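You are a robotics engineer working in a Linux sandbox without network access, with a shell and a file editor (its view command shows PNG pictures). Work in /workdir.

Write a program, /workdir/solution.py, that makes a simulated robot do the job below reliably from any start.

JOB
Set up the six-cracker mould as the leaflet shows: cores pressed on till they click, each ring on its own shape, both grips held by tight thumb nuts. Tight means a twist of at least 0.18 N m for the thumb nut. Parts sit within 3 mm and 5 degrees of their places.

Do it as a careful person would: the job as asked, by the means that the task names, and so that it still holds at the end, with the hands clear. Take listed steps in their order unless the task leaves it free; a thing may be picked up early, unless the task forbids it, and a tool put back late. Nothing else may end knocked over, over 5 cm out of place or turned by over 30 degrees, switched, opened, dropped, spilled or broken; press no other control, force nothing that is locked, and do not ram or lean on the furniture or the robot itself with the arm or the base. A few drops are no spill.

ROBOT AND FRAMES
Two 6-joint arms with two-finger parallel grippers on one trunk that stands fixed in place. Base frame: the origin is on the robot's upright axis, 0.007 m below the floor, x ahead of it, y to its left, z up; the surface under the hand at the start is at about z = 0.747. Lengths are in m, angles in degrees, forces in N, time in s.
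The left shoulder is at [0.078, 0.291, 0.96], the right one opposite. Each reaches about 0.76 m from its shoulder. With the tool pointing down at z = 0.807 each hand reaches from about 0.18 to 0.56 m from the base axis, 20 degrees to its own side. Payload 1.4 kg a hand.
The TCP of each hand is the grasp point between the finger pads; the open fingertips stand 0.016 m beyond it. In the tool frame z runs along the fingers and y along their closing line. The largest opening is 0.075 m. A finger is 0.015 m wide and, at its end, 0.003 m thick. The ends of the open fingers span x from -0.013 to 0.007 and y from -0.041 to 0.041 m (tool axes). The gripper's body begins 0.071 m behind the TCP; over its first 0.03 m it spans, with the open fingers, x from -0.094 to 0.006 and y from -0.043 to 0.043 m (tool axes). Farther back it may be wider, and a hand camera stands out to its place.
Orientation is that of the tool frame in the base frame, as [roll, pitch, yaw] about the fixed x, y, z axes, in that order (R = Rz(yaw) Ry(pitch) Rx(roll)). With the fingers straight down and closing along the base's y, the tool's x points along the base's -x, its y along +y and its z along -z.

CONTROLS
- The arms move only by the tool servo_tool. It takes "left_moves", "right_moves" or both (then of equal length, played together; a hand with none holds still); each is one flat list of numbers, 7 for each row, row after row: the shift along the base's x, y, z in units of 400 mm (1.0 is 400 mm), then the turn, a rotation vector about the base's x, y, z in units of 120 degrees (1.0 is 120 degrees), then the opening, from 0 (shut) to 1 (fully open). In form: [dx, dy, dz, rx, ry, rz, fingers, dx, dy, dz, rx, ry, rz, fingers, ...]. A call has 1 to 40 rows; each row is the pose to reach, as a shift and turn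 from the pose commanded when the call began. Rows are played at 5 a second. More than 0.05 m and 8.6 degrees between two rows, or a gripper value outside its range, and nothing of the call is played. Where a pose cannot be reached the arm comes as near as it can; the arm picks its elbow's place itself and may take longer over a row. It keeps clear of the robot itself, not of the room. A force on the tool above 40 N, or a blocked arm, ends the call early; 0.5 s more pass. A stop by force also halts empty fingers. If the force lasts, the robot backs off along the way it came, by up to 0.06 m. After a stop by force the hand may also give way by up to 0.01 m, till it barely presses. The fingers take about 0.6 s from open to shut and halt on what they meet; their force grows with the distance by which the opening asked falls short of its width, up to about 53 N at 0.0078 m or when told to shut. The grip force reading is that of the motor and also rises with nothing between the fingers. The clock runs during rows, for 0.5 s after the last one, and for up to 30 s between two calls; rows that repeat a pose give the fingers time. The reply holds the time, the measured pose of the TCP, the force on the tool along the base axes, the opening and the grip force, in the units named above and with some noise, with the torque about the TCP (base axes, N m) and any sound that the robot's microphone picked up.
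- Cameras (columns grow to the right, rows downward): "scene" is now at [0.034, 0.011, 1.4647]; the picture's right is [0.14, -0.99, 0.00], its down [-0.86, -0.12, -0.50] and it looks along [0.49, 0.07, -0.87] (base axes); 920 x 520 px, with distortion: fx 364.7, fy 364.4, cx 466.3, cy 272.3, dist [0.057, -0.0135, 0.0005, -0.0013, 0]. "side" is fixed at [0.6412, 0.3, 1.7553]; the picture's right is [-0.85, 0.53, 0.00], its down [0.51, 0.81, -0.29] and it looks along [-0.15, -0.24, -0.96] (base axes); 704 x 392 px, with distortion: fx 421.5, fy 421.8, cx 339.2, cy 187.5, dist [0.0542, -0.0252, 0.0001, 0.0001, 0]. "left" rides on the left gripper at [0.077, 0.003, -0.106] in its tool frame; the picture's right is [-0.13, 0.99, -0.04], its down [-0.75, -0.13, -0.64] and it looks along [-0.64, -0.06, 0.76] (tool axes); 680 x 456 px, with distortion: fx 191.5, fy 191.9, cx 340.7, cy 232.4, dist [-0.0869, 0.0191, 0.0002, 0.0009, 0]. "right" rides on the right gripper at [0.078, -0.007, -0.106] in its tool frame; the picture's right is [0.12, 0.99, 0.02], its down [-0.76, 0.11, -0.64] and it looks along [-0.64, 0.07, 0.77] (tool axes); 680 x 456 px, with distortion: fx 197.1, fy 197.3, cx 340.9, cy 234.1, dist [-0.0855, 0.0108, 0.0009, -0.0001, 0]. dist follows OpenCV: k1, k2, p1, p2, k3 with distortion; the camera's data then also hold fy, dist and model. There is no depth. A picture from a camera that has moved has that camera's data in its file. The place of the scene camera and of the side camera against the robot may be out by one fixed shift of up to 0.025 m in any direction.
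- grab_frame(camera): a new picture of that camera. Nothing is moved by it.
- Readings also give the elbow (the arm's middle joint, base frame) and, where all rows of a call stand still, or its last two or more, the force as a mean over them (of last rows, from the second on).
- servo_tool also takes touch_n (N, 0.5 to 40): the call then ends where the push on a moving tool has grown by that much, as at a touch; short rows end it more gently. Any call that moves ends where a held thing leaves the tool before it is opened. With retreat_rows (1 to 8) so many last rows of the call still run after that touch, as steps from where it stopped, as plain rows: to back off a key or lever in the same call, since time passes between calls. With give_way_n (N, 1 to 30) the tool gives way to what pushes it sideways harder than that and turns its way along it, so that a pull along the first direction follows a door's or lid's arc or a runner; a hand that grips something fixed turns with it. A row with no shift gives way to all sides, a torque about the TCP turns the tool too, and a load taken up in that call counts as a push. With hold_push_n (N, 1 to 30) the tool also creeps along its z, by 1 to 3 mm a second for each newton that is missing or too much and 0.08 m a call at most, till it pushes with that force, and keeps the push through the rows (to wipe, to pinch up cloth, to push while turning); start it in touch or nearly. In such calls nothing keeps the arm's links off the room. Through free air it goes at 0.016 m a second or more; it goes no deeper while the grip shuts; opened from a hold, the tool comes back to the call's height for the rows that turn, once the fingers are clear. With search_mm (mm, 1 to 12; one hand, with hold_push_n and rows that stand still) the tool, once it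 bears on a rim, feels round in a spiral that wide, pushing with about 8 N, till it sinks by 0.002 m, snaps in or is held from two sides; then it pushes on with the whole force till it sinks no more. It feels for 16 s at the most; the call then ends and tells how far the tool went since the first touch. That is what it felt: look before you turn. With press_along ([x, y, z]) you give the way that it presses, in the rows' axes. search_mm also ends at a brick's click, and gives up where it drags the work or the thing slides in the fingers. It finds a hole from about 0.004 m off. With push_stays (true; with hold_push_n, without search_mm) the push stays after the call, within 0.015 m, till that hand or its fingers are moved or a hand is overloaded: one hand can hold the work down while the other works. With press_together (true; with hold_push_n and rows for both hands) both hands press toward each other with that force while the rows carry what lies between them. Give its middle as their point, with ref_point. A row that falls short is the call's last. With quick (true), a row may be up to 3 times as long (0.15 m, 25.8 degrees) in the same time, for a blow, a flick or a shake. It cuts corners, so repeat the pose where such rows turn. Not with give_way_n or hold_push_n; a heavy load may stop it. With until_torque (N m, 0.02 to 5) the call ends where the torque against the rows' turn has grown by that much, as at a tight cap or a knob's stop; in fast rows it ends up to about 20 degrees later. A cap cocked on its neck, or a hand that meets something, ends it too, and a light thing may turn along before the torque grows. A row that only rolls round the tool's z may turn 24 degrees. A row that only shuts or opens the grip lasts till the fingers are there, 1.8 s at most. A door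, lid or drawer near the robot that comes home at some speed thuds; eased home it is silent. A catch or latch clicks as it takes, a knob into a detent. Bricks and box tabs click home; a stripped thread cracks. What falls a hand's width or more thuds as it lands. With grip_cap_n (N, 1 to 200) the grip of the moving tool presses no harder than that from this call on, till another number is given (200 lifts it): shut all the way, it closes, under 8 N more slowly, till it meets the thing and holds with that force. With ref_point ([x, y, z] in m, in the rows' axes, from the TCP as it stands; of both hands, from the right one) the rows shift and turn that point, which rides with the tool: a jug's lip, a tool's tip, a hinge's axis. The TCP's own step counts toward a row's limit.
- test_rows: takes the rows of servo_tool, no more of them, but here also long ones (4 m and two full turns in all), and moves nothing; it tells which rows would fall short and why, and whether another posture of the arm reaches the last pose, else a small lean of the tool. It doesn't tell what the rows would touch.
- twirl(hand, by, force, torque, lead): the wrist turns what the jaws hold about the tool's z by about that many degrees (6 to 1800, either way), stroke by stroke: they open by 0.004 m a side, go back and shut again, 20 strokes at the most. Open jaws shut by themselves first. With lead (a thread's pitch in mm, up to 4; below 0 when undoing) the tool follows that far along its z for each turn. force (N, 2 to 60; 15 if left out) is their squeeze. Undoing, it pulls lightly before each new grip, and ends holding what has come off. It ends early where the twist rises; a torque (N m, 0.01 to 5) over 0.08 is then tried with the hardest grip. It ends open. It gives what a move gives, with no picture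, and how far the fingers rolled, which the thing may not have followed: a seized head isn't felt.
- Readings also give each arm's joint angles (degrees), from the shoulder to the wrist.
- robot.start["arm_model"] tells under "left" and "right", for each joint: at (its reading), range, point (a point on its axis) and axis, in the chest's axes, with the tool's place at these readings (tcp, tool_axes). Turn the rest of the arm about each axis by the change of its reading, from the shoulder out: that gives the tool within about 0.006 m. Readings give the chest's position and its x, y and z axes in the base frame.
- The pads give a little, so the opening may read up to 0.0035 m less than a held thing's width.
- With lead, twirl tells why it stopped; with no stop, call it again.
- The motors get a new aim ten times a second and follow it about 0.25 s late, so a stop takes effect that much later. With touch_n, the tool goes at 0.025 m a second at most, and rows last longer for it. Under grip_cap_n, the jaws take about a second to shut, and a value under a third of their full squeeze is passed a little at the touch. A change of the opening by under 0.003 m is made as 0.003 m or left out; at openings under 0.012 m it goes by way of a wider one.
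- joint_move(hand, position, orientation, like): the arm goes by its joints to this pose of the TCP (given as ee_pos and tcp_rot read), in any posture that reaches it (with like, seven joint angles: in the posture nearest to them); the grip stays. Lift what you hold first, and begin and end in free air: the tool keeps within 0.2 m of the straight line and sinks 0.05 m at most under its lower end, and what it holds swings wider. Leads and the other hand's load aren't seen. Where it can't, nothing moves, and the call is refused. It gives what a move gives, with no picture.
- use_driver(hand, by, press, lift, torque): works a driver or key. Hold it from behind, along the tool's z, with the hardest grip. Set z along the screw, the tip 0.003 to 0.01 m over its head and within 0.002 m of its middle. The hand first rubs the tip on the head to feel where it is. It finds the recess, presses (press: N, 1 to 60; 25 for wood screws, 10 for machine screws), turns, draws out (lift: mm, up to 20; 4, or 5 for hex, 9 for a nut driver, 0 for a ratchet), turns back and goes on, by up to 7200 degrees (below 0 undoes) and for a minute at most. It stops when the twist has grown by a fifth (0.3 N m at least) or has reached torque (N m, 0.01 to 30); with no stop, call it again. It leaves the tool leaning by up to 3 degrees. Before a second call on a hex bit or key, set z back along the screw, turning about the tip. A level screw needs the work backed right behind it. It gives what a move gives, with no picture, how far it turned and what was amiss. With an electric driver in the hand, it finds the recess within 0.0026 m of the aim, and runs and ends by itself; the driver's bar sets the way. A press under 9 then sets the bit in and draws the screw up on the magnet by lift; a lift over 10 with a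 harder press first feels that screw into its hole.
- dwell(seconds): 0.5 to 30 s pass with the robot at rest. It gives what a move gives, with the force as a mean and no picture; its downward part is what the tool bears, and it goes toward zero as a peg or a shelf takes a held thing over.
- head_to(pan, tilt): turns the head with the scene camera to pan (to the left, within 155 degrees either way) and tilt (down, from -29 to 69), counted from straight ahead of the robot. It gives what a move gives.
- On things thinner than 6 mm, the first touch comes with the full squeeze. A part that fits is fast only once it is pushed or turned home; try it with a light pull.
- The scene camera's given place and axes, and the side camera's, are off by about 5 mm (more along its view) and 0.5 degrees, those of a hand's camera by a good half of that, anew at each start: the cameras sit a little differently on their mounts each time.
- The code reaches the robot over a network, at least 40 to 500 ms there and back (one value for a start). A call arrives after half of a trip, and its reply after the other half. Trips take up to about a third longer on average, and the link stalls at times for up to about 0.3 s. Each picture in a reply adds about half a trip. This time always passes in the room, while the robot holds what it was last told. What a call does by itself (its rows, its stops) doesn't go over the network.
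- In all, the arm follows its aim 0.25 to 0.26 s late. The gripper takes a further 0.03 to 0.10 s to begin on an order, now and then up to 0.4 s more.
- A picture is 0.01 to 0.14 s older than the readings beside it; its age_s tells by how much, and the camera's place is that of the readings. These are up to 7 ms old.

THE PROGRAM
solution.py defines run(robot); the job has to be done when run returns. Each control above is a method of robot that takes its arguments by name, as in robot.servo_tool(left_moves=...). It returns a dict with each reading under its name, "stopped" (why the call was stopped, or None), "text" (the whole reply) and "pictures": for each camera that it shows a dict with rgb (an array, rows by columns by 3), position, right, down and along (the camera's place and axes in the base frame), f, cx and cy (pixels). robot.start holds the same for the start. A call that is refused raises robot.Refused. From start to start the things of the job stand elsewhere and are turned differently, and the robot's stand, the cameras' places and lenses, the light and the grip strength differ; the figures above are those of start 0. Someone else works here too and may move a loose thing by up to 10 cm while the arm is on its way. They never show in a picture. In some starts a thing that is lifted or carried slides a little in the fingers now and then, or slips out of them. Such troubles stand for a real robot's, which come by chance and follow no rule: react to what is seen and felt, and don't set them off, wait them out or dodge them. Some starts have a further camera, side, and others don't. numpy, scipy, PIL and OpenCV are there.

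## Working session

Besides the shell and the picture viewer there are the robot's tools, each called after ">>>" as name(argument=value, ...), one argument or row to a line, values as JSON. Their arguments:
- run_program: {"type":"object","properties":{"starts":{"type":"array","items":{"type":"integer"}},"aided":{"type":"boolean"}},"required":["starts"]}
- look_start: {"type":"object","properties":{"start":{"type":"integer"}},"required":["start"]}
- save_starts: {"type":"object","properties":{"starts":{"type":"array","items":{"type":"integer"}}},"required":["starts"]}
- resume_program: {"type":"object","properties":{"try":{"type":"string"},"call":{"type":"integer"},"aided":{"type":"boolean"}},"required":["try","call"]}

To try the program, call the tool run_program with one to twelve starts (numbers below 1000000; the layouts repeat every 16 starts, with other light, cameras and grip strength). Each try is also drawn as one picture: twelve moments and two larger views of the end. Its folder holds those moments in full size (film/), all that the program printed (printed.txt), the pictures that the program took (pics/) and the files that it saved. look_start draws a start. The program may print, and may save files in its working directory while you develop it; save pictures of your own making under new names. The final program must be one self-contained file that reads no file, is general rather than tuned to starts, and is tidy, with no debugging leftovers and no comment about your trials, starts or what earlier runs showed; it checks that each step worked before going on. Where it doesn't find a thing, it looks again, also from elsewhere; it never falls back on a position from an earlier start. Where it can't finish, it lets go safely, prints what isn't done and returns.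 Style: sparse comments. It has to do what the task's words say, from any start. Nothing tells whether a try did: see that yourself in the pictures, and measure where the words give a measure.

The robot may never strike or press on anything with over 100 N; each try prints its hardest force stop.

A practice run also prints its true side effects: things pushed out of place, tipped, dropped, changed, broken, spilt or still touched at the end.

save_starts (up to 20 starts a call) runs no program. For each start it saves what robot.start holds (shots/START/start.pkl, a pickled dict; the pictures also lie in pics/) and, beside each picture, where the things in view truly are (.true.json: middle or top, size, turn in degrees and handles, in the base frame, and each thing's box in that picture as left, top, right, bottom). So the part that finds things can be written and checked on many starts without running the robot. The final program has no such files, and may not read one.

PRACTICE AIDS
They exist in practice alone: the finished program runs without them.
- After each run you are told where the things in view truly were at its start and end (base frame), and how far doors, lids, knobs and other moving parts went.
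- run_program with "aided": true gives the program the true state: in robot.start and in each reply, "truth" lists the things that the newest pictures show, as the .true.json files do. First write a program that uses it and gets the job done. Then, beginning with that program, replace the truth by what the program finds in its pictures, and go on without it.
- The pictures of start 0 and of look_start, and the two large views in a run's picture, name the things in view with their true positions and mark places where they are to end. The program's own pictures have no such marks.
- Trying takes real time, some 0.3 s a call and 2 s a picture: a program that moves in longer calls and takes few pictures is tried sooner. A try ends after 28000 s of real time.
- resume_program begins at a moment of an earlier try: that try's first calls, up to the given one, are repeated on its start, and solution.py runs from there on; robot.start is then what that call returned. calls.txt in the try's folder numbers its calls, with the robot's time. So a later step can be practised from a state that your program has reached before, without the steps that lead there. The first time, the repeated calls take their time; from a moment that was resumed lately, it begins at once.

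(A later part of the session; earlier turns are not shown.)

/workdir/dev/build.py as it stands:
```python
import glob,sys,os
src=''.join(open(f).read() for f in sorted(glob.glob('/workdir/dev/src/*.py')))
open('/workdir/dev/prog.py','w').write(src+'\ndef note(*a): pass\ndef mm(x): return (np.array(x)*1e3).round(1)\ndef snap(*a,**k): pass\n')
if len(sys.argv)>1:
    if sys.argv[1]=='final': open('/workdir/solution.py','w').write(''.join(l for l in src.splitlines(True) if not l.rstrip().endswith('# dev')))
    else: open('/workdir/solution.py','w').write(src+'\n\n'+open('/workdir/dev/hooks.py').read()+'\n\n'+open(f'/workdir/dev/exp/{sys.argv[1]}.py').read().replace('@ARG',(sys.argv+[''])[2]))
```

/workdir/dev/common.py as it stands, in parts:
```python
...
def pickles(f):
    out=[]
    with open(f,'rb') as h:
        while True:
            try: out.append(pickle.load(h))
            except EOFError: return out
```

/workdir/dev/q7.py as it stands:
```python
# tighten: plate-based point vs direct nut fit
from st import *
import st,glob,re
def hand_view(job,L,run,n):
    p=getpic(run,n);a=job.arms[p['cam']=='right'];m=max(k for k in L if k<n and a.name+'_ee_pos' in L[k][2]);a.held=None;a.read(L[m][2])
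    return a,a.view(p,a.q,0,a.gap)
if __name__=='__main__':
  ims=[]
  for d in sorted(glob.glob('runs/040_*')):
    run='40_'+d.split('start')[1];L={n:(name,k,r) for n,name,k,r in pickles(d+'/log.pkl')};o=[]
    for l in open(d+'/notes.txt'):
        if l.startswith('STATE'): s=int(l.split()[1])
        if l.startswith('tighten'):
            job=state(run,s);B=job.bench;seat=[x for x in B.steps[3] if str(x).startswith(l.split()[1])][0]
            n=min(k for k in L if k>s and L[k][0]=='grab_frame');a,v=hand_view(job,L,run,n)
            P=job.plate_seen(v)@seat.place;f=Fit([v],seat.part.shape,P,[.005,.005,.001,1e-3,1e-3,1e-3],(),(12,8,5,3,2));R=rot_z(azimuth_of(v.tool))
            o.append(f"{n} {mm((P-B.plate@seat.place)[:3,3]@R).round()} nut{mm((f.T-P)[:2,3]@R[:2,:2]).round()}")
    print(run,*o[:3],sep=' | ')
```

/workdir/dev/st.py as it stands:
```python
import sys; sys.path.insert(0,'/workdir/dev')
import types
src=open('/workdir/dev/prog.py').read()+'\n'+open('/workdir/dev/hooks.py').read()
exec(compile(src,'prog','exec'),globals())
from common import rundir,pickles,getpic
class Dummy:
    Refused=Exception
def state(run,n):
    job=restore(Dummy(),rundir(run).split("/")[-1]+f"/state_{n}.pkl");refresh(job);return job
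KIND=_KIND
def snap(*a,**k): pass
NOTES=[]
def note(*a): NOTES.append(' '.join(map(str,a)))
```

```bash
cd /workdir; cat > dev/y4.py <<'EOF'
from x1 import *
run,hand,a,b=sys.argv[1],sys.argv[2],int(sys.argv[3]),int(sys.argv[4])
for n,name,k,r in pickles(f'runs/{run}/log.pkl'):
    if a<=n<=b and 'left_ee_pos' in r: print(n,r[hand+'_ee_pos'],r[hand+'_tcp_rot'],r[hand+'_finger_gap'],r[hand+'_gripper_force'],r[hand+'_contact_force'],r[hand+'_torque'],[t['yaw'] for t in r.get('truth') or [] if t['name']=='thumb nut'],r[hand+'_joint angles'][4:])
EOF
python3 dev/y4.py 065_start232 left 868 882; echo; python3 dev/y4.py 063_start232 left 986 1003; echo;  python3 dev/y4.py 063_start232 right 797 810; sed -n '/^def servo/,/^def /p' dev/final_v20.py | head -50; grep -n "def tracing" -A22 dev/final_v20.py
```

```text
868 [0.5373, -0.0095, 0.8172] [-176.6, 31.5, -159.9] 0.0399 0.1 [-0.9, 2.7, 0.3] [0.02, 0.07, -0.04] [-56.0, 75.0] [48.0, 113.8, 51.2]
869 [0.5382, -0.0105, 0.8165] [-176.3, 31.7, -159.4] 0.0234 33.9 [-0.1, 0.8, 2.5] [-0.04, 0.09, 0.03] [-56.0, 75.0] [47.6, 113.9, 51.5]
870 [0.5421, -0.0017, 0.8126] [178.9, 31.4, 101.5] 0.0238 36.7 [-12.2, 3.9, 2.0] [-0.04, -0.17, 0.27] [-56.0, 75.0] [46.6, 67.3, -45.2]
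872 [0.5426, -0.0025, 0.8145] [178.8, 31.4, 101.5] 0.0238 37.0 [6.6, -3.6, 0.0] [-0.06, 0.02, 0.05] [-56.0, 75.0] [46.7, 67.3, -45.1]
873 [0.5423, -0.0026, 0.8142] [178.9, 31.4, 101.5] 0.0388 0.1 [0.6, -0.5, -0.8] [0.01, 0.0, -0.01] [-56.0, 75.0] [46.7, 67.3, -45.1]
874 [0.5368, -0.0067, 0.8152] [-177.5, 32.2, 175.9] 0.0388 0.0 [-8.9, 6.6, 1.0] [-0.06, -0.02, -0.02] [-56.0, 75.0] [31.8, 103.6, 26.4]
875 [0.5368, -0.008, 0.8165] [-177.3, 32.2, 176.0] 0.0234 57.2 [-4.5, 3.3, -0.5] [0.1, 0.01, 0.0] [-56.0, 75.0] [32.1, 103.4, 26.5]
876 [0.5387, -0.006, 0.8176] [-177.7, 32.6, 173.9] 0.0234 58.2 [3.0, -2.1, 0.5] [0.03, 0.02, 0.2] [-56.0, 75.0] [31.0, 102.8, 24.3]
877 [0.5392, -0.0058, 0.8176] [-177.7, 32.4, 171.7] 0.0234 58.0 [3.6, -3.5, 0.4] [0.06, 0.03, 0.37] [-56.0, 75.0] [30.6, 101.4, 22.1]
878 [0.5395, -0.0054, 0.8173] [-177.4, 32.7, 169.7] 0.0234 58.5 [-1.8, -0.8, 1.5] [0.14, 0.02, 0.58] [-56.0, 75.0] [29.2, 100.1, 20.1]
879 [0.5392, -0.0055, 0.8173] [-177.6, 32.7, 169.7] 0.0234 58.0 [-0.5, -0.6, 1.0] [0.18, -0.12, 0.08] [-56.0, 75.0] [29.3, 100.3, 20.2]
880 [0.539, -0.0059, 0.8173] [-177.6, 32.7, 169.7] 0.0444 0.0 [-1.1, -0.1, -0.1] [0.01, 0.01, 0.0] [-56.0, 75.0] [29.3, 100.3, 20.2]
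881 [0.5368, -0.0047, 0.8488] [-175.1, 31.9, 168.1] 0.0444 0.1 [-0.6, -0.2, -2.1] [-0.02, -0.06, 0.04] [-56.0, 75.0] [33.6, 96.3, 18.0]

986 [0.5398, -0.0107, 0.816] [-175.6, 36.4, -151.7] 0.0241 34.1 [1.7, -1.8, 1.1] [-0.03, 0.05, -0.01] [78.0, 97.0] [47.7, 120.8, 59.2]
987 [0.5438, 0.0031, 0.8122] [179.2, 35.5, 95.1] 0.0234 32.3 [-7.2, 1.6, 1.8] [0.05, 0.16, 0.23] [-9.0, 97.0] [46.5, 60.8, -52.6]
989 [0.5444, 0.0027, 0.8138] [178.9, 35.8, 95.1] 0.0234 31.9 [8.2, -3.7, 2.5] [0.1, 0.24, -0.02] [-9.0, 97.0] [46.1, 60.7, -52.5]
990 [0.5437, 0.002, 0.8135] [179.0, 35.8, 95.0] 0.0395 0.1 [0.5, -0.3, 0.2] [0.0, 0.0, 0.0] [-9.0, 97.0] [46.0, 60.7, -52.5]
991 [0.5376, -0.0045, 0.8155] [-177.5, 37.5, 176.1] 0.0395 0.1 [-4.4, 4.9, 0.9] [-0.05, -0.03, -0.06] [-9.0, 97.0] [21.4, 106.4, 25.6]
992 [0.5371, -0.0071, 0.8156] [-177.2, 37.6, 176.5] 0.0238 58.1 [-2.8, 4.2, -0.3] [-0.07, -0.06, 0.0] [-9.0, 97.0] [21.6, 106.5, 26.1]
993 [0.539, -0.0051, 0.8165] [-177.2, 37.4, 175.3] 0.0238 57.8 [1.2, -1.8, 0.0] [-0.07, 0.06, 0.26] [-10.0, 97.0] [21.4, 105.3, 24.7]
994 [0.5395, -0.0049, 0.8169] [-177.2, 37.7, 172.3] 0.0238 57.7 [7.8, -7.8, -1.0] [0.13, 0.07, 0.34] [-11.0, 97.0] [19.8, 103.6, 21.8]
995 [0.5399, -0.0047, 0.8166] [-177.3, 37.5, 168.9] 0.0238 58.1 [4.0, -2.8, -0.1] [0.01, 0.09, 0.2] [-11.0, 97.0] [19.1, 101.4, 18.7]
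996 [0.5401, -0.005, 0.8168] [-177.7, 37.7, 165.2] 0.0238 58.3 [7.1, -5.3, -1.6] [-0.04, 0.04, 0.26] [-11.0, 97.0] [17.9, 99.4, 15.3]
997 [0.5406, -0.0045, 0.8166] [-177.9, 37.5, 162.1] 0.0234 58.1 [4.4, -2.2, -0.6] [-0.07, 0.04, 0.08] [-11.0, 97.0] [17.7, 97.4, 12.4]
998 [0.5406, -0.0043, 0.8166] [-178.1, 37.8, 159.2] 0.0234 58.0 [3.8, -3.1, -0.6] [-0.03, 0.01, 0.25] [-11.0, 97.0] [16.7, 95.7, 9.9]
999 [0.5408, -0.0037, 0.8163] [-178.0, 38.0, 156.8] 0.0234 57.6 [1.0, -1.0, 0.7] [-0.02, 0.12, 0.27] [-11.0, 97.0] [15.8, 94.0, 7.6]
1000 [0.5407, -0.0033, 0.816] [-178.2, 37.9, 154.0] 0.0234 58.4 [-1.1, 0.9, 0.2] [-0.01, 0.19, 0.39] [-13.0, 97.0] [15.8, 92.1, 5.1]
1001 [0.5409, -0.0031, 0.8158] [-178.2, 37.9, 151.4] 0.0234 58.0 [0.4, -1.9, 0.6] [0.05, 0.12, 0.44] [-16.0, 97.0] [15.7, 90.3, 2.8]
1002 [0.5409, -0.003, 0.8158] [-178.2, 37.9, 151.4] 0.0234 58.1 [0.5, -1.2, 1.6] [0.06, -0.05, 0.11] [-16.0, 97.0] [15.7, 90.4, 2.8]
1003 [0.5402, -0.0023, 0.8146] [-178.3, 37.7, 151.4] 0.0444 0.1 [2.7, -2.6, 0.4] [0.02, 0.01, 0.02] [-16.0, 97.0] [15.6, 90.4, 2.8]

797 [0.5255, -0.2854, 0.8095] [177.7, 16.3, -101.2] 0.0241 39.4 [-3.3, 0.3, 0.4] [0.04, -0.04, -0.04] [-99.0, -128.0] [59.1, 73.6, -77.9]
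798 [0.5246, -0.2814, 0.8082] [-178.6, 13.4, 113.6] 0.0234 35.8 [1.1, -0.1, 0.2] [-0.06, 0.03, -0.04] [-99.0, 99.0] [55.6, 102.9, 68.1]
800 [0.5247, -0.2816, 0.8082] [-178.6, 13.4, 113.6] 0.0234 36.5 [-0.7, 0.6, 0.2] [-0.03, 0.02, -0.01] [-99.0, 99.0] [55.6, 102.9, 68.1]
801 [0.5247, -0.2816, 0.8082] [-178.6, 13.4, 113.6] 0.0234 36.1 [-0.5, -1.4, -0.2] [-0.02, 0.01, -0.01] [-99.0, 99.0] [55.6, 102.9, 68.1]
802 [0.5247, -0.2818, 0.8082] [-178.6, 13.4, 113.6] 0.0395 0.0 [-0.5, -0.1, 1.2] [0.0, 0.0, 0.0] [-99.0, 99.0] [55.6, 102.9, 68.1]
803 [0.5233, -0.2858, 0.8094] [177.9, 14.1, -152.8] 0.0395 0.0 [-6.9, 0.9, -0.4] [-0.07, -0.06, -0.06] [-99.0, 99.0] [44.9, 82.0, -25.4]
804 [0.523, -0.2853, 0.8095] [177.9, 14.1, -152.9] 0.0234 58.2 [-1.8, -0.2, 1.4] [0.15, 0.17, 0.01] [-99.0, 99.0] [45.0, 82.0, -25.3]
805 [0.5229, -0.2855, 0.8098] [177.9, 13.9, -155.0] 0.0234 58.3 [1.0, 0.4, -2.8] [-0.01, -0.01, 0.25] [-99.0, 99.0] [44.8, 82.5, -23.2]
806 [0.5229, -0.2847, 0.8094] [178.1, 13.9, -157.1] 0.0234 57.8 [0.6, -0.5, -0.1] [-0.02, 0.06, 0.36] [-99.0, 99.0] [44.4, 83.2, -21.0]
807 [0.5229, -0.2854, 0.8099] [178.1, 13.8, -159.8] 0.0234 58.0 [7.6, -1.3, 1.4] [0.06, 0.04, 0.49] [-99.0, 97.0] [44.1, 83.8, -18.5]
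808 [0.5227, -0.2849, 0.8096] [178.0, 13.8, -159.6] 0.0234 58.7 [-0.5, 0.7, 0.0] [0.06, -0.03, 0.04] [-99.0, 96.0] [44.1, 83.7, -18.6]
809 [0.5228, -0.2843, 0.8095] [178.0, 13.8, -159.6] 0.0444 0.1 [0.1, 0.4, 0.4] [0.01, 0.02, 0.02] [-99.0, 96.0] [44.1, 83.7, -18.5]
810 [0.5204, -0.2867, 0.8426] [175.3, 15.0, -158.4] 0.0444 0.1 [5.5, 0.2, -1.9] [-0.07, -0.09, -0.07] [-99.0, 96.0] [49.6, 80.1, -21.1]
def servo(paths, may_stop=False, **options):
    """Plays a list of joint aims for each of one or two arms."""
    arms = list(paths)
    paths = {arm: np.clip(paths[arm], JOINT_MIN + 0.005, JOINT_MAX - 0.005) for arm in arms}
    for first in range(0, len(paths[arms[0]]), 40):
        moves = {arm.name + "_moves": arm.rows(paths[arm][first:first + 40]) for arm in arms}
        reply = arms[0].robot.servo_tool(**moves, **options)
        fell_short = "out of reach" in reply["text"]
        if len(arms) == 1:
            arms[0].twin.stand_by(reply)
        for arm in arms:
            arm.aim = np.array(paths[arm][first:first + 40][-1])
            arm.read(reply)
            if reply["stopped"] or fell_short:
                arm.aim, arm.aim_known = arm.q.copy(), False
        if fell_short:
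            raise Trouble("a move fell short")
        if reply["stopped"]:
            if not may_stop:
                raise Trouble(reply["stopped"])
            break
    return reply


class Arm:
    """One arm. Its joints are soft: aim is what they are told, q what the motors read, tool where the hand truly is."""

    def __init__(self, robot, name):
        self.robot, self.name, self.side = robot, name, {"left": -1, "right": 1}[name]
        self.errors, self.lag = np.zeros(30), SLIDING_LAG.copy()
        self.twin, self.held, self.hold, self.sounds = None, None, None, []
        self.read(robot.start)
        self.palette = Palette()
        self.mount = inv(forward(self.side, self.q)) @ camera_pose(robot.start["pictures"][name])
        self.first_q, self.aim, self.aim_known = self.q, self.q.copy(), False
        self.opening = self.width = FULL_GAP

    def read(self, reply):
        def value(key):
            return np.array(reply[f"{self.name}_{key}"], float)

        q = rad(np.delete(value("joint angles"), 2) - [0, 0, 0, 0, 90, 0])
        T = pose(value("ee_pos"), Rotation.from_euler("xyz", value("tcp_rot"), degrees=True).as_matrix())
        weight = np.array([10.0, 10, 10, 1, 1, 1])
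        A = np.vstack([jacobian(self.side, q, T[:3, 3]) * weight[:, None], np.eye(6)])
        b = np.r_[weight * difference(T, forward(self.side, q)), np.zeros(6)]
        self.q = q + np.linalg.lstsq(A, b, rcond=None)[0]
        self.gap, self.twist = float(value("finger_gap")), value("torque")[2]
        self.sounds += [line for line in reply["text"].splitlines() if line.startswith("heard")]
        if self.held:
978:    def tracing(self, poses, force=0):
979-        """Aims that lead the hand through these poses against its friction."""
980-        qs = np.array([self.solve(T) for T in poses])
981-        ways = np.clip(np.gradient(qs, axis=0) / rad(0.1), -1, 1)
982-        path = [self.pushing(q, -force * UP) + way * self.lag for q, way in zip(qs, ways)]
983-        return self.line(self.aim, path[0]) + path[1:]
984-
985-    def fingers(self, opening, force=200):
986-        self.opening = float(np.clip(opening, 0, FULL_GAP))
987-        servo({self: [self.aim] * 3}, grip_cap_n=force)
988-
989-    @property
990-    def gripping(self):
991-        return self.gap > 0.0004 and abs(self.gap + 0.001 - self.width) < 0.0035
992-
993-    def clasp(self, width=None, force=200):
994-        """Shuts the fingers and tells whether they met something, of this width if one is given."""
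995-        self.fingers(0, force)
996-        self.width = width or max(self.gap, 0.008)
997-        return self.gripping
998-
999-    def shoot(self):
1000-        """A picture and the readings that go with it. A hand that is still sliding is waited for."""
```

```bash
cd /workdir && python3 dev/build.py final && python3 dev/lint.py; cp solution.py dev/final_v21.py; md5sum solution.py; diff dev/final_v20.py solution.py; grep -nE "open\(|pickle|truth|# dev|note\(" solution.py | head; python3 -m py_compile solution.py
```

```text
unused def run
unused name busy 2391
undefined {'trouble'}
2556 lines; longest 120 over 140: 0
4ebff8c24eebf45d6205c01171b9d942  solution.py
1753c1753
<                     worth = np.log(last - first) - limit - abs(lean - rad(15))
---
>                     worth = np.log(last - first) - limit - abs(lean - rad(15)) * (1 + self.part.failures)
2278c2278
<         for _ in range(60):
---
>         for stroke in range(60):
2283,2284c2283,2286
<             if stopped or arm.twist > np.median(idle_twists) + 0.12:
<                 start, limit = min(azimuths.mean() + rad(25), azimuths[0]), min(limit + 0.03, 0.3)
---
>             # The fingers can slide round a seated nut unfelt, so one that may be down is also tried now and then.
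>             may_be_down = nut.failures or turned_by > rad(5 * 360)
>             if stopped or arm.twist > np.median(idle_twists) + 0.12 or (may_be_down and stroke % 3 == 0):
>                 start, limit = min(azimuths.mean() + rad(25), azimuths[0]), min(limit + 0.03 * bool(stopped), 0.3)
```

>>> run_program(
  starts=[241,242,243,245,246,248,250,251,252,253,254,255],
  aided=false,
)

```text
start 241: the program ran to its end; ended at 1464 s after 843 calls; force stops 0; side effects: none; picture: runs/066_start241/film.png
truly, at the start (base frame, m): round ring middle [0.526, 0.242, 0.753], turned 144.0 degrees; six-sided ring middle [0.602, 0.247, 0.753], turned 103.0 degrees; square ring middle [0.754, -0.163, 0.753], turned -113.0 degrees; round ring middle [0.638, -0.179, 0.753], turned 85.0 degrees; six-sided ring middle [0.547, -0.166, 0.753], turned 167.0 degrees; square ring middle [0.727, 0.33, 0.753], turned -179.0 degrees; wooden grip middle [0.519, 0.129, 0.753], turned 96.0 degrees; wooden grip middle [0.513, -0.037, 0.753], turned -83.0 degrees; mould core middle [0.395, 0.223, 0.752], turned 2.0 degrees; mould core middle [0.412, 0.114, 0.752], turned -27.0 degrees; mould core middle [0.433, 0.028, 0.756], turned -123.0 degrees; mould core middle [0.436, -0.013, 0.752], turned 5.0 degrees; mould core middle [0.45, -0.063, 0.752], turned 12.0 degrees; mould core middle [0.479, -0.143, 0.752], turned -82.0 degrees; thumb nut middle [0.427, 0.263, 0.75], turned -147.0 degrees; thumb nut middle [0.519, -0.226, 0.75], turned -138.0 degrees
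truly, at the end (base frame, m): round ring middle [0.615, 0.119, 0.768], turned 148.0 degrees; six-sided ring middle [0.7, 0.053, 0.768], turned 156.0 degrees; square ring middle [0.632, -0.032, 0.768], turned -84.0 degrees; round ring middle [0.709, -0.023, 0.768], turned 106.0 degrees; six-sided ring middle [0.624, 0.044, 0.768], turned -144.0 degrees; square ring middle [0.692, 0.127, 0.768], turned -174.0 degrees; wooden grip middle [0.647, 0.189, 0.768], turned -174.0 degrees; wooden grip middle [0.678, -0.093, 0.768], turned -174.0 degrees; mould core middle [0.616, 0.119, 0.778], turned 107.0 degrees; mould core middle [0.624, 0.044, 0.778], turned -130.0 degrees; mould core middle [0.693, 0.127, 0.778], turned -85.0 degrees; mould core middle [0.709, -0.023, 0.778], turned 87.0 degrees; mould core middle [0.632, -0.031, 0.778], turned 121.0 degrees; mould core middle [0.701, 0.052, 0.778], turned 173.0 degrees; thumb nut middle [0.647, 0.188, 0.785], turned 131.0 degrees; thumb nut middle [0.678, -0.092, 0.785], turned 149.0 degrees
Trying again: stopped in row 21 (right hand): the held thing left the tool; the commanded pose is now the measured one
The mould is set up.

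start 242: the program ran to its end; ended at 1414 s after 801 calls; force stops 0; side effects: none; picture: runs/066_start242/film.png
truly, at the start (base frame, m): round ring middle [0.391, 0.653, 0.756], turned 146.0 degrees; six-sided ring middle [0.308, 0.602, 0.756], turned 85.0 degrees; square ring middle [0.206, 0.571, 0.756], turned 160.0 degrees; round ring middle [0.611, 0.198, 0.756], turned -159.0 degrees; six-sided ring middle [0.503, 0.168, 0.756], turned -169.0 degrees; square ring middle [0.69, 0.289, 0.756], turned -59.0 degrees; wooden grip middle [0.324, 0.396, 0.756], turned 127.0 degrees; wooden grip middle [0.412, 0.259, 0.756], turned 133.0 degrees; mould core middle [0.204, 0.385, 0.755], turned -61.0 degrees; mould core middle [0.247, 0.347, 0.755], turned 6.0 degrees; mould core middle [0.306, 0.316, 0.755], turned 67.0 degrees; mould core middle [0.312, 0.291, 0.759], turned -175.0 degrees; mould core middle [0.338, 0.25, 0.755], turned 17.0 degrees; mould core middle [0.369, 0.208, 0.755], turned 121.0 degrees; thumb nut middle [0.167, 0.471, 0.753], turned 28.0 degrees; thumb nut middle [0.463, 0.092, 0.753], turned -82.0 degrees
truly, at the end (base frame, m): round ring middle [0.394, 0.47, 0.773], turned 119.0 degrees; six-sided ring middle [0.445, 0.405, 0.773], turned 68.0 degrees; square ring middle [0.461, 0.521, 0.773], turned -142.0 degrees; round ring middle [0.561, 0.392, 0.773], turned -138.0 degrees; six-sided ring middle [0.511, 0.456, 0.773], turned -112.0 degrees; square ring middle [0.494, 0.34, 0.773], turned -52.0 degrees; wooden grip middle [0.384, 0.552, 0.773], turned -142.0 degrees; wooden grip middle [0.571, 0.31, 0.773], turned -142.0 degrees; mould core middle [0.445, 0.405, 0.783], turned -114.0 degrees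; mould core middle [0.394, 0.47, 0.783], turned 130.0 degrees; mould core middle [0.461, 0.522, 0.783], turned -51.0 degrees; mould core middle [0.511, 0.457, 0.783], turned -51.0 degrees; mould core middle [0.495, 0.34, 0.783], turned -91.0 degrees; mould core middle [0.562, 0.392, 0.783], turned -80.0 degrees; thumb nut middle [0.384, 0.552, 0.791], turned 10.0 degrees; thumb nut middle [0.572, 0.31, 0.791], turned 3.0 degrees
The mould is set up.

start 243: the program ran to its end; ended at 1824 s after 864 calls; force stops 0; side effects: none; picture: runs/066_start243/film.png
truly, at the start (base frame, m): round ring middle [0.686, -0.18, 0.761], turned -130.0 degrees; six-sided ring middle [0.602, 0.283, 0.761], turned -54.0 degrees; square ring middle [0.511, 0.299, 0.761], turned 112.0 degrees; round ring middle [0.451, 0.261, 0.761], turned 2.0 degrees; six-sided ring middle [0.504, -0.207, 0.761], turned 128.0 degrees; square ring middle [0.574, -0.175, 0.761], turned -71.0 degrees; wooden grip middle [0.434, 0.117, 0.761], turned 76.0 degrees; wooden grip middle [0.469, -0.027, 0.761], turned 94.0 degrees; mould core middle [0.367, 0.211, 0.76], turned -32.0 degrees; mould core middle [0.318, 0.152, 0.751], turned 113.0 degrees; mould core middle [0.365, 0.048, 0.764], turned -99.0 degrees; mould core middle [0.378, 0.014, 0.764], turned -105.0 degrees; mould core middle [0.383, -0.1, 0.76], turned -16.0 degrees; mould core middle [0.407, -0.144, 0.76], turned 12.0 degrees; thumb nut middle [0.389, 0.255, 0.759], turned 93.0 degrees; thumb nut middle [0.43, -0.159, 0.759], turned -57.0 degrees
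truly, at the end (base frame, m): round ring middle [0.637, -0.008, 0.776], turned -108.0 degrees; six-sided ring middle [0.628, 0.064, 0.776], turned -82.0 degrees; square ring middle [0.618, 0.135, 0.776], turned 98.0 degrees; round ring middle [0.545, 0.125, 0.776], turned -6.0 degrees; six-sided ring middle [0.555, 0.054, 0.776], turned 157.0 degrees; square ring middle [0.565, -0.018, 0.776], turned -82.0 degrees; wooden grip middle [0.609, -0.076, 0.776], turned 8.0 degrees; wooden grip middle [0.574, 0.193, 0.776], turned -172.0 degrees; mould core middle [0.564, -0.018, 0.785], turned 145.0 degrees; mould core middle [0.619, 0.135, 0.785], turned -146.0 degrees; mould core middle [0.545, 0.125, 0.785], turned -68.0 degrees; mould core middle [0.555, 0.054, 0.785], turned -79.0 degrees; mould core middle [0.638, -0.008, 0.785], turned -103.0 degrees; mould core middle [0.628, 0.063, 0.785], turned -121.0 degrees; thumb nut middle [0.574, 0.192, 0.792], turned -165.0 degrees; thumb nut middle [0.609, -0.075, 0.792], turned 53.0 degrees
Trying again: a core is not where it was seen
The mould is set up.

start 245: the program ran to its end; ended at 1828 s after 903 calls; force stops 0; side effects: none; picture: runs/066_start245/film.png
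truly, at the start (base frame, m): round ring middle [0.749, 0.285, 0.761], turned 88.0 degrees; six-sided ring middle [0.627, 0.28, 0.761], turned 144.0 degrees; square ring middle [0.534, 0.274, 0.761], turned 117.0 degrees; round ring middle [0.654, -0.209, 0.761], turned 178.0 degrees; six-sided ring middle [0.559, -0.214, 0.761], turned 175.0 degrees; square ring middle [0.758, -0.208, 0.761], turned 137.0 degrees; wooden grip middle [0.537, 0.156, 0.761], turned -121.0 degrees; wooden grip middle [0.537, -0.034, 0.761], turned 89.0 degrees; mould core middle [0.461, 0.25, 0.76], turned 13.0 degrees; mould core middle [0.447, 0.185, 0.76], turned -25.0 degrees; mould core middle [0.452, 0.1, 0.764], turned 116.0 degrees; mould core middle [0.447, 0.033, 0.764], turned -163.0 degrees; mould core middle [0.458, -0.01, 0.76], turned -20.0 degrees; mould core middle [0.478, -0.064, 0.76], turned -78.0 degrees; thumb nut middle [0.435, 0.29, 0.759], turned 170.0 degrees; thumb nut middle [0.493, -0.108, 0.759], turned -33.0 degrees
truly, at the end (base frame, m): round ring middle [0.639, 0.135, 0.778], turned 52.0 degrees; six-sided ring middle [0.721, 0.056, 0.778], turned 151.0 degrees; square ring middle [0.72, 0.135, 0.778], turned 90.0 degrees; round ring middle [0.721, -0.022, 0.778], turned -159.0 degrees; six-sided ring middle [0.64, 0.055, 0.778], turned -90.0 degrees; square ring middle [0.64, -0.023, 0.778], turned 91.0 degrees; wooden grip middle [0.679, 0.202, 0.777], turned -180.0 degrees; wooden grip middle [0.681, -0.091, 0.777], turned 1.0 degrees; mould core middle [0.721, -0.022, 0.788], turned -105.0 degrees; mould core middle [0.64, 0.134, 0.788], turned 178.0 degrees; mould core middle [0.64, 0.056, 0.788], turned 132.0 degrees; mould core middle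 [0.72, 0.135, 0.788], turned -126.0 degrees; mould core middle [0.64, -0.022, 0.788], turned 132.0 degrees; mould core middle [0.72, 0.056, 0.788], turned 171.0 degrees; thumb nut middle [0.679, 0.203, 0.795], turned 46.0 degrees; thumb nut middle [0.681, -0.091, 0.795], turned -167.0 degrees
Trying again: a nut is not where it was seen
The mould is set up.

start 246: the program ran to its end; ended at 1732 s after 806 calls; force stops 0; side effects: none; picture: runs/066_start246/film.png
truly, at the start (base frame, m): round ring middle [0.696, 0.31, 0.76], turned -23.0 degrees; six-sided ring middle [0.636, -0.218, 0.76], turned -76.0 degrees; square ring middle [0.463, 0.271, 0.76], turned -60.0 degrees; round ring middle [0.583, 0.294, 0.76], turned -171.0 degrees; six-sided ring middle [0.513, -0.242, 0.76], turned -154.0 degrees; square ring middle [0.721, -0.154, 0.76], turned -98.0 degrees; wooden grip middle [0.488, 0.125, 0.76], turned -113.0 degrees; wooden grip middle [0.502, -0.054, 0.76], turned 114.0 degrees; mould core middle [0.381, 0.198, 0.759], turned 108.0 degrees; mould core middle [0.385, 0.132, 0.759], turned 9.0 degrees; mould core middle [0.413, 0.08, 0.763], turned -142.0 degrees; mould core middle [0.428, -0.01, 0.763], turned 91.0 degrees; mould core middle [0.447, -0.06, 0.763], turned -136.0 degrees; mould core middle [0.446, -0.114, 0.763], turned 116.0 degrees; thumb nut middle [0.378, 0.283, 0.758], turned 103.0 degrees; thumb nut middle [0.442, -0.204, 0.758], turned 163.0 degrees
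truly, at the end (base frame, m): round ring middle [0.673, -0.023, 0.776], turned -59.0 degrees; six-sided ring middle [0.667, 0.052, 0.776], turned -85.0 degrees; square ring middle [0.66, 0.127, 0.776], turned -85.0 degrees; round ring middle [0.583, 0.12, 0.776], turned 150.0 degrees; six-sided ring middle [0.59, 0.045, 0.776], turned -85.0 degrees; square ring middle [0.596, -0.03, 0.776], turned -85.0 degrees; wooden grip middle [0.641, -0.092, 0.775], turned -175.0 degrees; wooden grip middle [0.615, 0.189, 0.775], turned -175.0 degrees; mould core middle [0.674, -0.023, 0.785], turned -120.0 degrees; mould core middle [0.583, 0.12, 0.785], turned -149.0 degrees; mould core middle [0.59, 0.045, 0.785], turned -121.0 degrees; mould core middle [0.667, 0.052, 0.785], turned 106.0 degrees; mould core middle [0.66, 0.127, 0.785], turned -99.0 degrees; mould core middle [0.597, -0.03, 0.785], turned 128.0 degrees; thumb nut middle [0.616, 0.189, 0.792], turned 55.0 degrees; thumb nut middle [0.641, -0.092, 0.792], turned 108.0 degrees
The mould is set up.

start 248: the program ran to its end; ended at 2029 s after 1017 calls; force stops 0; side effects: none; picture: runs/066_start248/film.png
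truly, at the start (base frame, m): round ring middle [0.728, 0.065, 0.763], turned -46.0 degrees; six-sided ring middle [0.63, -0.36, 0.763], turned -85.0 degrees; square ring middle [0.581, 0.121, 0.763], turned 152.0 degrees; round ring middle [0.508, -0.363, 0.763], turned 65.0 degrees; six-sided ring middle [0.653, 0.072, 0.763], turned 95.0 degrees; square ring middle [0.694, -0.394, 0.763], turned 58.0 degrees; wooden grip middle [0.515, -0.062, 0.763], turned 98.0 degrees; wooden grip middle [0.514, -0.244, 0.763], turned 91.0 degrees; mould core middle [0.421, -0.003, 0.753], turned -99.0 degrees; mould core middle [0.405, -0.082, 0.753], turned 113.0 degrees; mould core middle [0.435, -0.131, 0.762], turned 28.0 degrees; mould core middle [0.478, -0.139, 0.766], turned 131.0 degrees; mould core middle [0.481, -0.26, 0.762], turned 22.0 degrees; mould core middle [0.45, -0.307, 0.762], turned 28.0 degrees; thumb nut middle [0.427, 0.056, 0.754], turned -147.0 degrees; thumb nut middle [0.44, -0.378, 0.761], turned -8.0 degrees
truly, at the end (base frame, m): round ring middle [0.617, -0.067, 0.779], turned -75.0 degrees; six-sided ring middle [0.612, -0.143, 0.779], turned -94.0 degrees; square ring middle [0.694, -0.074, 0.778], turned 86.0 degrees; round ring middle [0.683, -0.224, 0.778], turned 74.0 degrees; six-sided ring middle [0.689, -0.148, 0.778], turned 26.0 degrees; square ring middle [0.606, -0.219, 0.779], turned 86.0 degrees; wooden grip middle [0.66, -0.004, 0.778], turned 176.0 degrees; wooden grip middle [0.64, -0.287, 0.778], turned -4.0 degrees; mould core middle [0.689, -0.148, 0.788], turned 117.0 degrees; mould core middle [0.617, -0.068, 0.788], turned -166.0 degrees; mould core middle [0.695, -0.073, 0.788], turned -111.0 degrees; mould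 core middle [0.612, -0.143, 0.788], turned 139.0 degrees; mould core middle [0.606, -0.218, 0.788], turned -146.0 degrees; mould core middle [0.684, -0.224, 0.788], turned 152.0 degrees; thumb nut middle [0.661, -0.005, 0.795], turned -119.0 degrees; thumb nut middle [0.64, -0.287, 0.795], turned 79.0 degrees
Trying again: the hand does not get to a nut
Trying again: the fingers did not close on a nut
The mould is set up.

start 250: the program ran to its end; ended at 1635 s after 962 calls; force stops 1, the hardest at 40 N; side effects: none; picture: runs/066_start250/film.png
truly, at the start (base frame, m): round ring middle [0.771, 0.159, 0.762], turned -91.0 degrees; six-sided ring middle [0.624, 0.132, 0.762], turned 30.0 degrees; square ring middle [0.555, 0.154, 0.762], turned -88.0 degrees; round ring middle [0.601, -0.365, 0.762], turned -42.0 degrees; six-sided ring middle [0.48, -0.336, 0.762], turned 117.0 degrees; square ring middle [0.708, -0.341, 0.762], turned 100.0 degrees; wooden grip middle [0.51, 0.021, 0.762], turned -124.0 degrees; wooden grip middle [0.502, -0.17, 0.762], turned -129.0 degrees; mould core middle [0.437, 0.067, 0.761], turned 62.0 degrees; mould core middle [0.455, -0.003, 0.761], turned -17.0 degrees; mould core middle [0.435, -0.054, 0.761], turned -40.0 degrees; mould core middle [0.449, -0.097, 0.765], turned 160.0 degrees; mould core middle [0.458, -0.123, 0.761], turned -14.0 degrees; mould core middle [0.433, -0.182, 0.761], turned 26.0 degrees; thumb nut middle [0.435, 0.22, 0.76], turned 18.0 degrees; thumb nut middle [0.413, -0.242, 0.76], turned -17.0 degrees
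truly, at the end (base frame, m): round ring middle [0.611, -0.011, 0.778], turned -110.0 degrees; six-sided ring middle [0.678, -0.095, 0.778], turned 23.0 degrees; square ring middle [0.687, -0.02, 0.778], turned -97.0 degrees; round ring middle [0.669, -0.17, 0.778], turned 30.0 degrees; six-sided ring middle [0.601, -0.085, 0.778], turned -157.0 degrees; square ring middle [0.593, -0.16, 0.778], turned 83.0 degrees; wooden grip middle [0.657, 0.05, 0.778], turned -7.0 degrees; wooden grip middle [0.622, -0.23, 0.778], turned 173.0 degrees; mould core middle [0.611, -0.011, 0.787], turned -170.0 degrees; mould core middle [0.688, -0.02, 0.787], turned 116.0 degrees; mould core middle [0.678, -0.095, 0.787], turned -152.0 degrees; mould core middle [0.602, -0.085, 0.787], turned -172.0 degrees; mould core middle [0.669, -0.17, 0.787], turned -65.0 degrees; mould core middle [0.593, -0.16, 0.787], turned 109.0 degrees; thumb nut middle [0.658, 0.049, 0.794], turned -38.0 degrees; thumb nut middle [0.623, -0.23, 0.794], turned -94.0 degrees
Trying again: the far right core has left its place
Trying again: stopped in row 5 (left hand): the held thing left the tool; the commanded pose is now the measured one
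The mould is set up.

start 251: the program ran to its end; ended at 1449 s after 821 calls; force stops 0; side effects: none; picture: runs/066_start251/film.png
truly, at the start (base frame, m): round ring middle [0.67, 0.436, 0.758], turned 39.0 degrees; six-sided ring middle [0.553, 0.4, 0.761], turned 18.0 degrees; square ring middle [0.56, -0.07, 0.761], turned -64.0 degrees; round ring middle [0.462, 0.37, 0.761], turned 54.0 degrees; six-sided ring middle [0.656, -0.127, 0.761], turned 76.0 degrees; square ring middle [0.713, -0.043, 0.761], turned -109.0 degrees; wooden grip middle [0.485, 0.209, 0.761], turned 114.0 degrees; wooden grip middle [0.501, 0.045, 0.761], turned 107.0 degrees; mould core middle [0.412, 0.297, 0.76], turned -37.0 degrees; mould core middle [0.401, 0.176, 0.764], turned 92.0 degrees; mould core middle [0.42, 0.139, 0.764], turned -136.0 degrees; mould core middle [0.44, 0.082, 0.764], turned -105.0 degrees; mould core middle [0.459, 0.043, 0.76], turned -57.0 degrees; mould core middle [0.447, -0.014, 0.764], turned 179.0 degrees; thumb nut middle [0.375, 0.332, 0.759], turned 171.0 degrees; thumb nut middle [0.476, -0.131, 0.759], turned -161.0 degrees
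truly, at the end (base frame, m): round ring middle [0.679, 0.081, 0.777], turned -20.0 degrees; six-sided ring middle [0.588, 0.136, 0.777], turned -16.0 degrees; square ring middle [0.605, 0.063, 0.777], turned -76.0 degrees; round ring middle [0.57, 0.208, 0.777], turned 35.0 degrees; six-sided ring middle [0.662, 0.153, 0.777], turned 44.0 degrees; square ring middle [0.645, 0.226, 0.777], turned -77.0 degrees; wooden grip middle [0.592, 0.28, 0.777], turned -167.0 degrees; wooden grip middle [0.657, 0.009, 0.777], turned 13.0 degrees; mould core middle [0.645, 0.226, 0.786], turned 145.0 degrees; mould core middle [0.662, 0.153, 0.786], turned 137.0 degrees; mould core middle [0.571, 0.208, 0.786], turned -96.0 degrees; mould core middle [0.588, 0.135, 0.786], turned -105.0 degrees; mould core middle [0.679, 0.081, 0.786], turned -109.0 degrees; mould core middle [0.605, 0.063, 0.786], turned -165.0 degrees; thumb nut middle [0.593, 0.28, 0.793], turned -170.0 degrees; thumb nut middle [0.657, 0.008, 0.793], turned -172.0 degrees
The mould is set up.

start 252: the program ran to its end; ended at 1899 s after 910 calls; force stops 0; side effects: none; picture: runs/066_start252/film.png
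truly, at the start (base frame, m): round ring middle [0.708, 0.083, 0.756], turned -98.0 degrees; six-sided ring middle [0.572, -0.369, 0.756], turned -144.0 degrees; square ring middle [0.569, 0.152, 0.756], turned 148.0 degrees; round ring middle [0.675, -0.392, 0.756], turned 128.0 degrees; six-sided ring middle [0.43, -0.356, 0.756], turned 10.0 degrees; square ring middle [0.614, 0.12, 0.756], turned -31.0 degrees; wooden grip middle [0.519, -0.021, 0.756], turned -83.0 degrees; wooden grip middle [0.469, -0.183, 0.756], turned 67.0 degrees; mould core middle [0.377, 0.045, 0.746], turned 152.0 degrees; mould core middle [0.379, -0.014, 0.746], turned 3.0 degrees; mould core middle [0.424, -0.066, 0.759], turned -28.0 degrees; mould core middle [0.417, -0.138, 0.759], turned -104.0 degrees; mould core middle [0.402, -0.166, 0.759], turned -141.0 degrees; mould core middle [0.396, -0.221, 0.755], turned 52.0 degrees; thumb nut middle [0.431, 0.139, 0.753], turned -105.0 degrees; thumb nut middle [0.39, -0.321, 0.753], turned 75.0 degrees
truly, at the end (base frame, m): round ring middle [0.597, -0.048, 0.771], turned -125.0 degrees; six-sided ring middle [0.66, -0.132, 0.771], turned -159.0 degrees; square ring middle [0.671, -0.059, 0.771], turned 172.0 degrees; round ring middle [0.649, -0.206, 0.771], turned -178.0 degrees; six-sided ring middle [0.586, -0.121, 0.771], turned 81.0 degrees; square ring middle [0.575, -0.194, 0.771], turned -98.0 degrees; wooden grip middle [0.643, 0.011, 0.771], turned -9.0 degrees; wooden grip middle [0.602, -0.264, 0.771], turned -9.0 degrees; mould core middle [0.66, -0.133, 0.781], turned 95.0 degrees; mould core middle [0.649, -0.206, 0.781], turned 113.0 degrees; mould core middle [0.596, -0.048, 0.781], turned -36.0 degrees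; mould core middle [0.585, -0.121, 0.781], turned -140.0 degrees; mould core middle [0.574, -0.194, 0.781], turned -175.0 degrees; mould core middle [0.671, -0.059, 0.781], turned -167.0 degrees; thumb nut middle [0.644, 0.01, 0.788], turned -27.0 degrees; thumb nut middle [0.602, -0.264, 0.788], turned 176.0 degrees
The mould is set up.

start 253: the program ran to its end; ended at 1830 s after 1009 calls; force stops 0; side effects: none; picture: runs/066_start253/film.png
truly, at the start (base frame, m): round ring middle [0.697, -0.03, 0.762], turned -116.0 degrees; six-sided ring middle [0.565, -0.003, 0.765], turned -139.0 degrees; square ring middle [0.509, -0.493, 0.765], turned 164.0 degrees; round ring middle [0.45, -0.021, 0.765], turned 164.0 degrees; six-sided ring middle [0.407, -0.451, 0.765], turned 161.0 degrees; square ring middle [0.613, -0.535, 0.765], turned -32.0 degrees; wooden grip middle [0.438, -0.173, 0.765], turned -88.0 degrees; wooden grip middle [0.415, -0.333, 0.765], turned 86.0 degrees; mould core middle [0.372, -0.127, 0.764], turned -30.0 degrees; mould core middle [0.3, -0.17, 0.755], turned 177.0 degrees; mould core middle [0.352, -0.249, 0.769], turned -17.0 degrees; mould core middle [0.36, -0.292, 0.764], turned -12.0 degrees; mould core middle [0.328, -0.315, 0.769], turned -10.0 degrees; mould core middle [0.325, -0.427, 0.764], turned -46.0 degrees; thumb nut middle [0.374, -0.044, 0.763], turned 67.0 degrees; thumb nut middle [0.34, -0.454, 0.763], turned -7.0 degrees
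truly, at the end (base frame, m): round ring middle [0.586, -0.352, 0.782], turned 121.0 degrees; six-sided ring middle [0.597, -0.272, 0.782], turned -157.0 degrees; square ring middle [0.504, -0.342, 0.782], turned 173.0 degrees; round ring middle [0.524, -0.181, 0.782], turned 149.0 degrees; six-sided ring middle [0.514, -0.262, 0.782], turned -157.0 degrees; square ring middle [0.607, -0.191, 0.782], turned -7.0 degrees; wooden grip middle [0.574, -0.116, 0.782], turned 173.0 degrees; wooden grip middle [0.536, -0.418, 0.782], turned -7.0 degrees; mould core middle [0.525, -0.181, 0.793], turned 93.0 degrees; mould core middle [0.607, -0.191, 0.793], turned 23.0 degrees; mould core middle [0.597, -0.272, 0.793], turned -98.0 degrees; mould core middle [0.514, -0.261, 0.793], turned 144.0 degrees; mould core middle [0.504, -0.342, 0.793], turned -21.0 degrees; mould core middle [0.587, -0.352, 0.793], turned 22.0 degrees; thumb nut middle [0.575, -0.116, 0.8], turned 126.0 degrees; thumb nut middle [0.537, -0.417, 0.8], turned 125.0 degrees
Trying again: stopped in row 6 (left hand): the held thing left the tool; the commanded pose is now the measured one
Trying again: the fingers did not close on a grip
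Trying again: the fingers did not close on a grip
The mould is set up.

start 254: the program ran to its end; ended at 1587 s after 896 calls; force stops 0; side effects: none; picture: runs/066_start254/film.png
truly, at the start (base frame, m): round ring middle [0.748, 0.341, 0.747], turned 97.0 degrees; six-sided ring middle [0.592, 0.312, 0.75], turned 22.0 degrees; square ring middle [0.506, 0.322, 0.75], turned 57.0 degrees; round ring middle [0.692, -0.183, 0.75], turned -96.0 degrees; six-sided ring middle [0.577, -0.132, 0.75], turned 57.0 degrees; square ring middle [0.789, -0.125, 0.75], turned -34.0 degrees; wooden grip middle [0.506, 0.184, 0.75], turned -86.0 degrees; wooden grip middle [0.539, -0.024, 0.75], turned 89.0 degrees; mould core middle [0.438, 0.188, 0.749], turned 38.0 degrees; mould core middle [0.382, 0.163, 0.741], turned -117.0 degrees; mould core middle [0.429, 0.096, 0.753], turned 24.0 degrees; mould core middle [0.437, 0.026, 0.753], turned 149.0 degrees; mould core middle [0.472, -0.031, 0.749], turned -18.0 degrees; mould core middle [0.468, -0.087, 0.753], turned 35.0 degrees; thumb nut middle [0.419, 0.363, 0.748], turned 128.0 degrees; thumb nut middle [0.497, -0.162, 0.748], turned -35.0 degrees
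truly, at the end (base frame, m): round ring middle [0.6, 0.166, 0.767], turned 64.0 degrees; six-sided ring middle [0.609, 0.087, 0.767], turned -23.0 degrees; square ring middle [0.681, 0.175, 0.767], turned 96.0 degrees; round ring middle [0.699, 0.017, 0.767], turned -74.0 degrees; six-sided ring middle [0.69, 0.097, 0.767], turned 36.0 degrees; square ring middle [0.618, 0.008, 0.767], turned -83.0 degrees; wooden grip middle [0.632, 0.24, 0.767], turned 6.0 degrees; wooden grip middle [0.666, -0.056, 0.767], turned 7.0 degrees; mould core middle [0.699, 0.018, 0.777], turned 161.0 degrees; mould core middle [0.609, 0.087, 0.777], turned -164.0 degrees; mould core middle [0.681, 0.175, 0.777], turned 70.0 degrees; mould core middle [0.6, 0.166, 0.777], turned -156.0 degrees; mould core middle [0.69, 0.096, 0.777], turned 85.0 degrees; mould core middle [0.618, 0.009, 0.777], turned 54.0 degrees; thumb nut middle [0.633, 0.239, 0.784], turned -130.0 degrees; thumb nut middle [0.666, -0.055, 0.784], turned 117.0 degrees
Trying again: stopped in row 5 (left hand): the held thing left the tool; the commanded pose is now the measured one
The mould is set up.

start 255: the program ran to its end; ended at 1737 s after 901 calls; force stops 0; side effects: none; picture: runs/066_start255/film.png
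truly, at the start (base frame, m): round ring middle [0.635, 0.226, 0.767], turned -86.0 degrees; six-sided ring middle [0.768, 0.289, 0.767], turned 142.0 degrees; square ring middle [0.522, 0.235, 0.767], turned 96.0 degrees; round ring middle [0.664, -0.234, 0.767], turned 177.0 degrees; six-sided ring middle [0.562, -0.26, 0.767], turned 77.0 degrees; square ring middle [0.762, -0.219, 0.767], turned -95.0 degrees; wooden grip middle [0.55, 0.08, 0.767], turned -71.0 degrees; wooden grip middle [0.534, -0.113, 0.767], turned 129.0 degrees; mould core middle [0.425, 0.169, 0.766], turned -15.0 degrees; mould core middle [0.431, 0.122, 0.766], turned -177.0 degrees; mould core middle [0.461, 0.061, 0.766], turned 12.0 degrees; mould core middle [0.467, -0.023, 0.766], turned 52.0 degrees; mould core middle [0.455, -0.076, 0.766], turned -162.0 degrees; mould core middle [0.47, -0.115, 0.766], turned -97.0 degrees; thumb nut middle [0.442, 0.251, 0.764], turned 112.0 degrees; thumb nut middle [0.451, -0.251, 0.764], turned -161.0 degrees
truly, at the end (base frame, m): round ring middle [0.638, 0.078, 0.783], turned -104.0 degrees; six-sided ring middle [0.72, 0.001, 0.783], turned 152.0 degrees; square ring middle [0.718, 0.08, 0.783], turned 91.0 degrees; round ring middle [0.722, -0.078, 0.783], turned -170.0 degrees; six-sided ring middle [0.64, -0.001, 0.783], turned 151.0 degrees; square ring middle [0.641, -0.079, 0.783], turned -89.0 degrees; wooden grip middle [0.684, -0.146, 0.783], turned -179.0 degrees; wooden grip middle [0.677, 0.147, 0.783], turned -179.0 degrees; mould core middle [0.642, -0.079, 0.793], turned 137.0 degrees; mould core middle [0.639, 0.078, 0.793], turned -163.0 degrees; mould core middle [0.722, -0.077, 0.793], turned 5.0 degrees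; mould core middle [0.72, 0.001, 0.793], turned -100.0 degrees; mould core middle [0.64, -0.001, 0.793], turned 137.0 degrees; mould core middle [0.719, 0.079, 0.793], turned 116.0 degrees; thumb nut middle [0.677, 0.147, 0.8], turned 6.0 degrees; thumb nut middle [0.683, -0.146, 0.8], turned 159.0 degrees
Trying again: a core is not where it was seen
Trying again: stopped in row 5 (left hand): the held thing left the tool; the commanded pose is now the measured one
The mould is set up.
```

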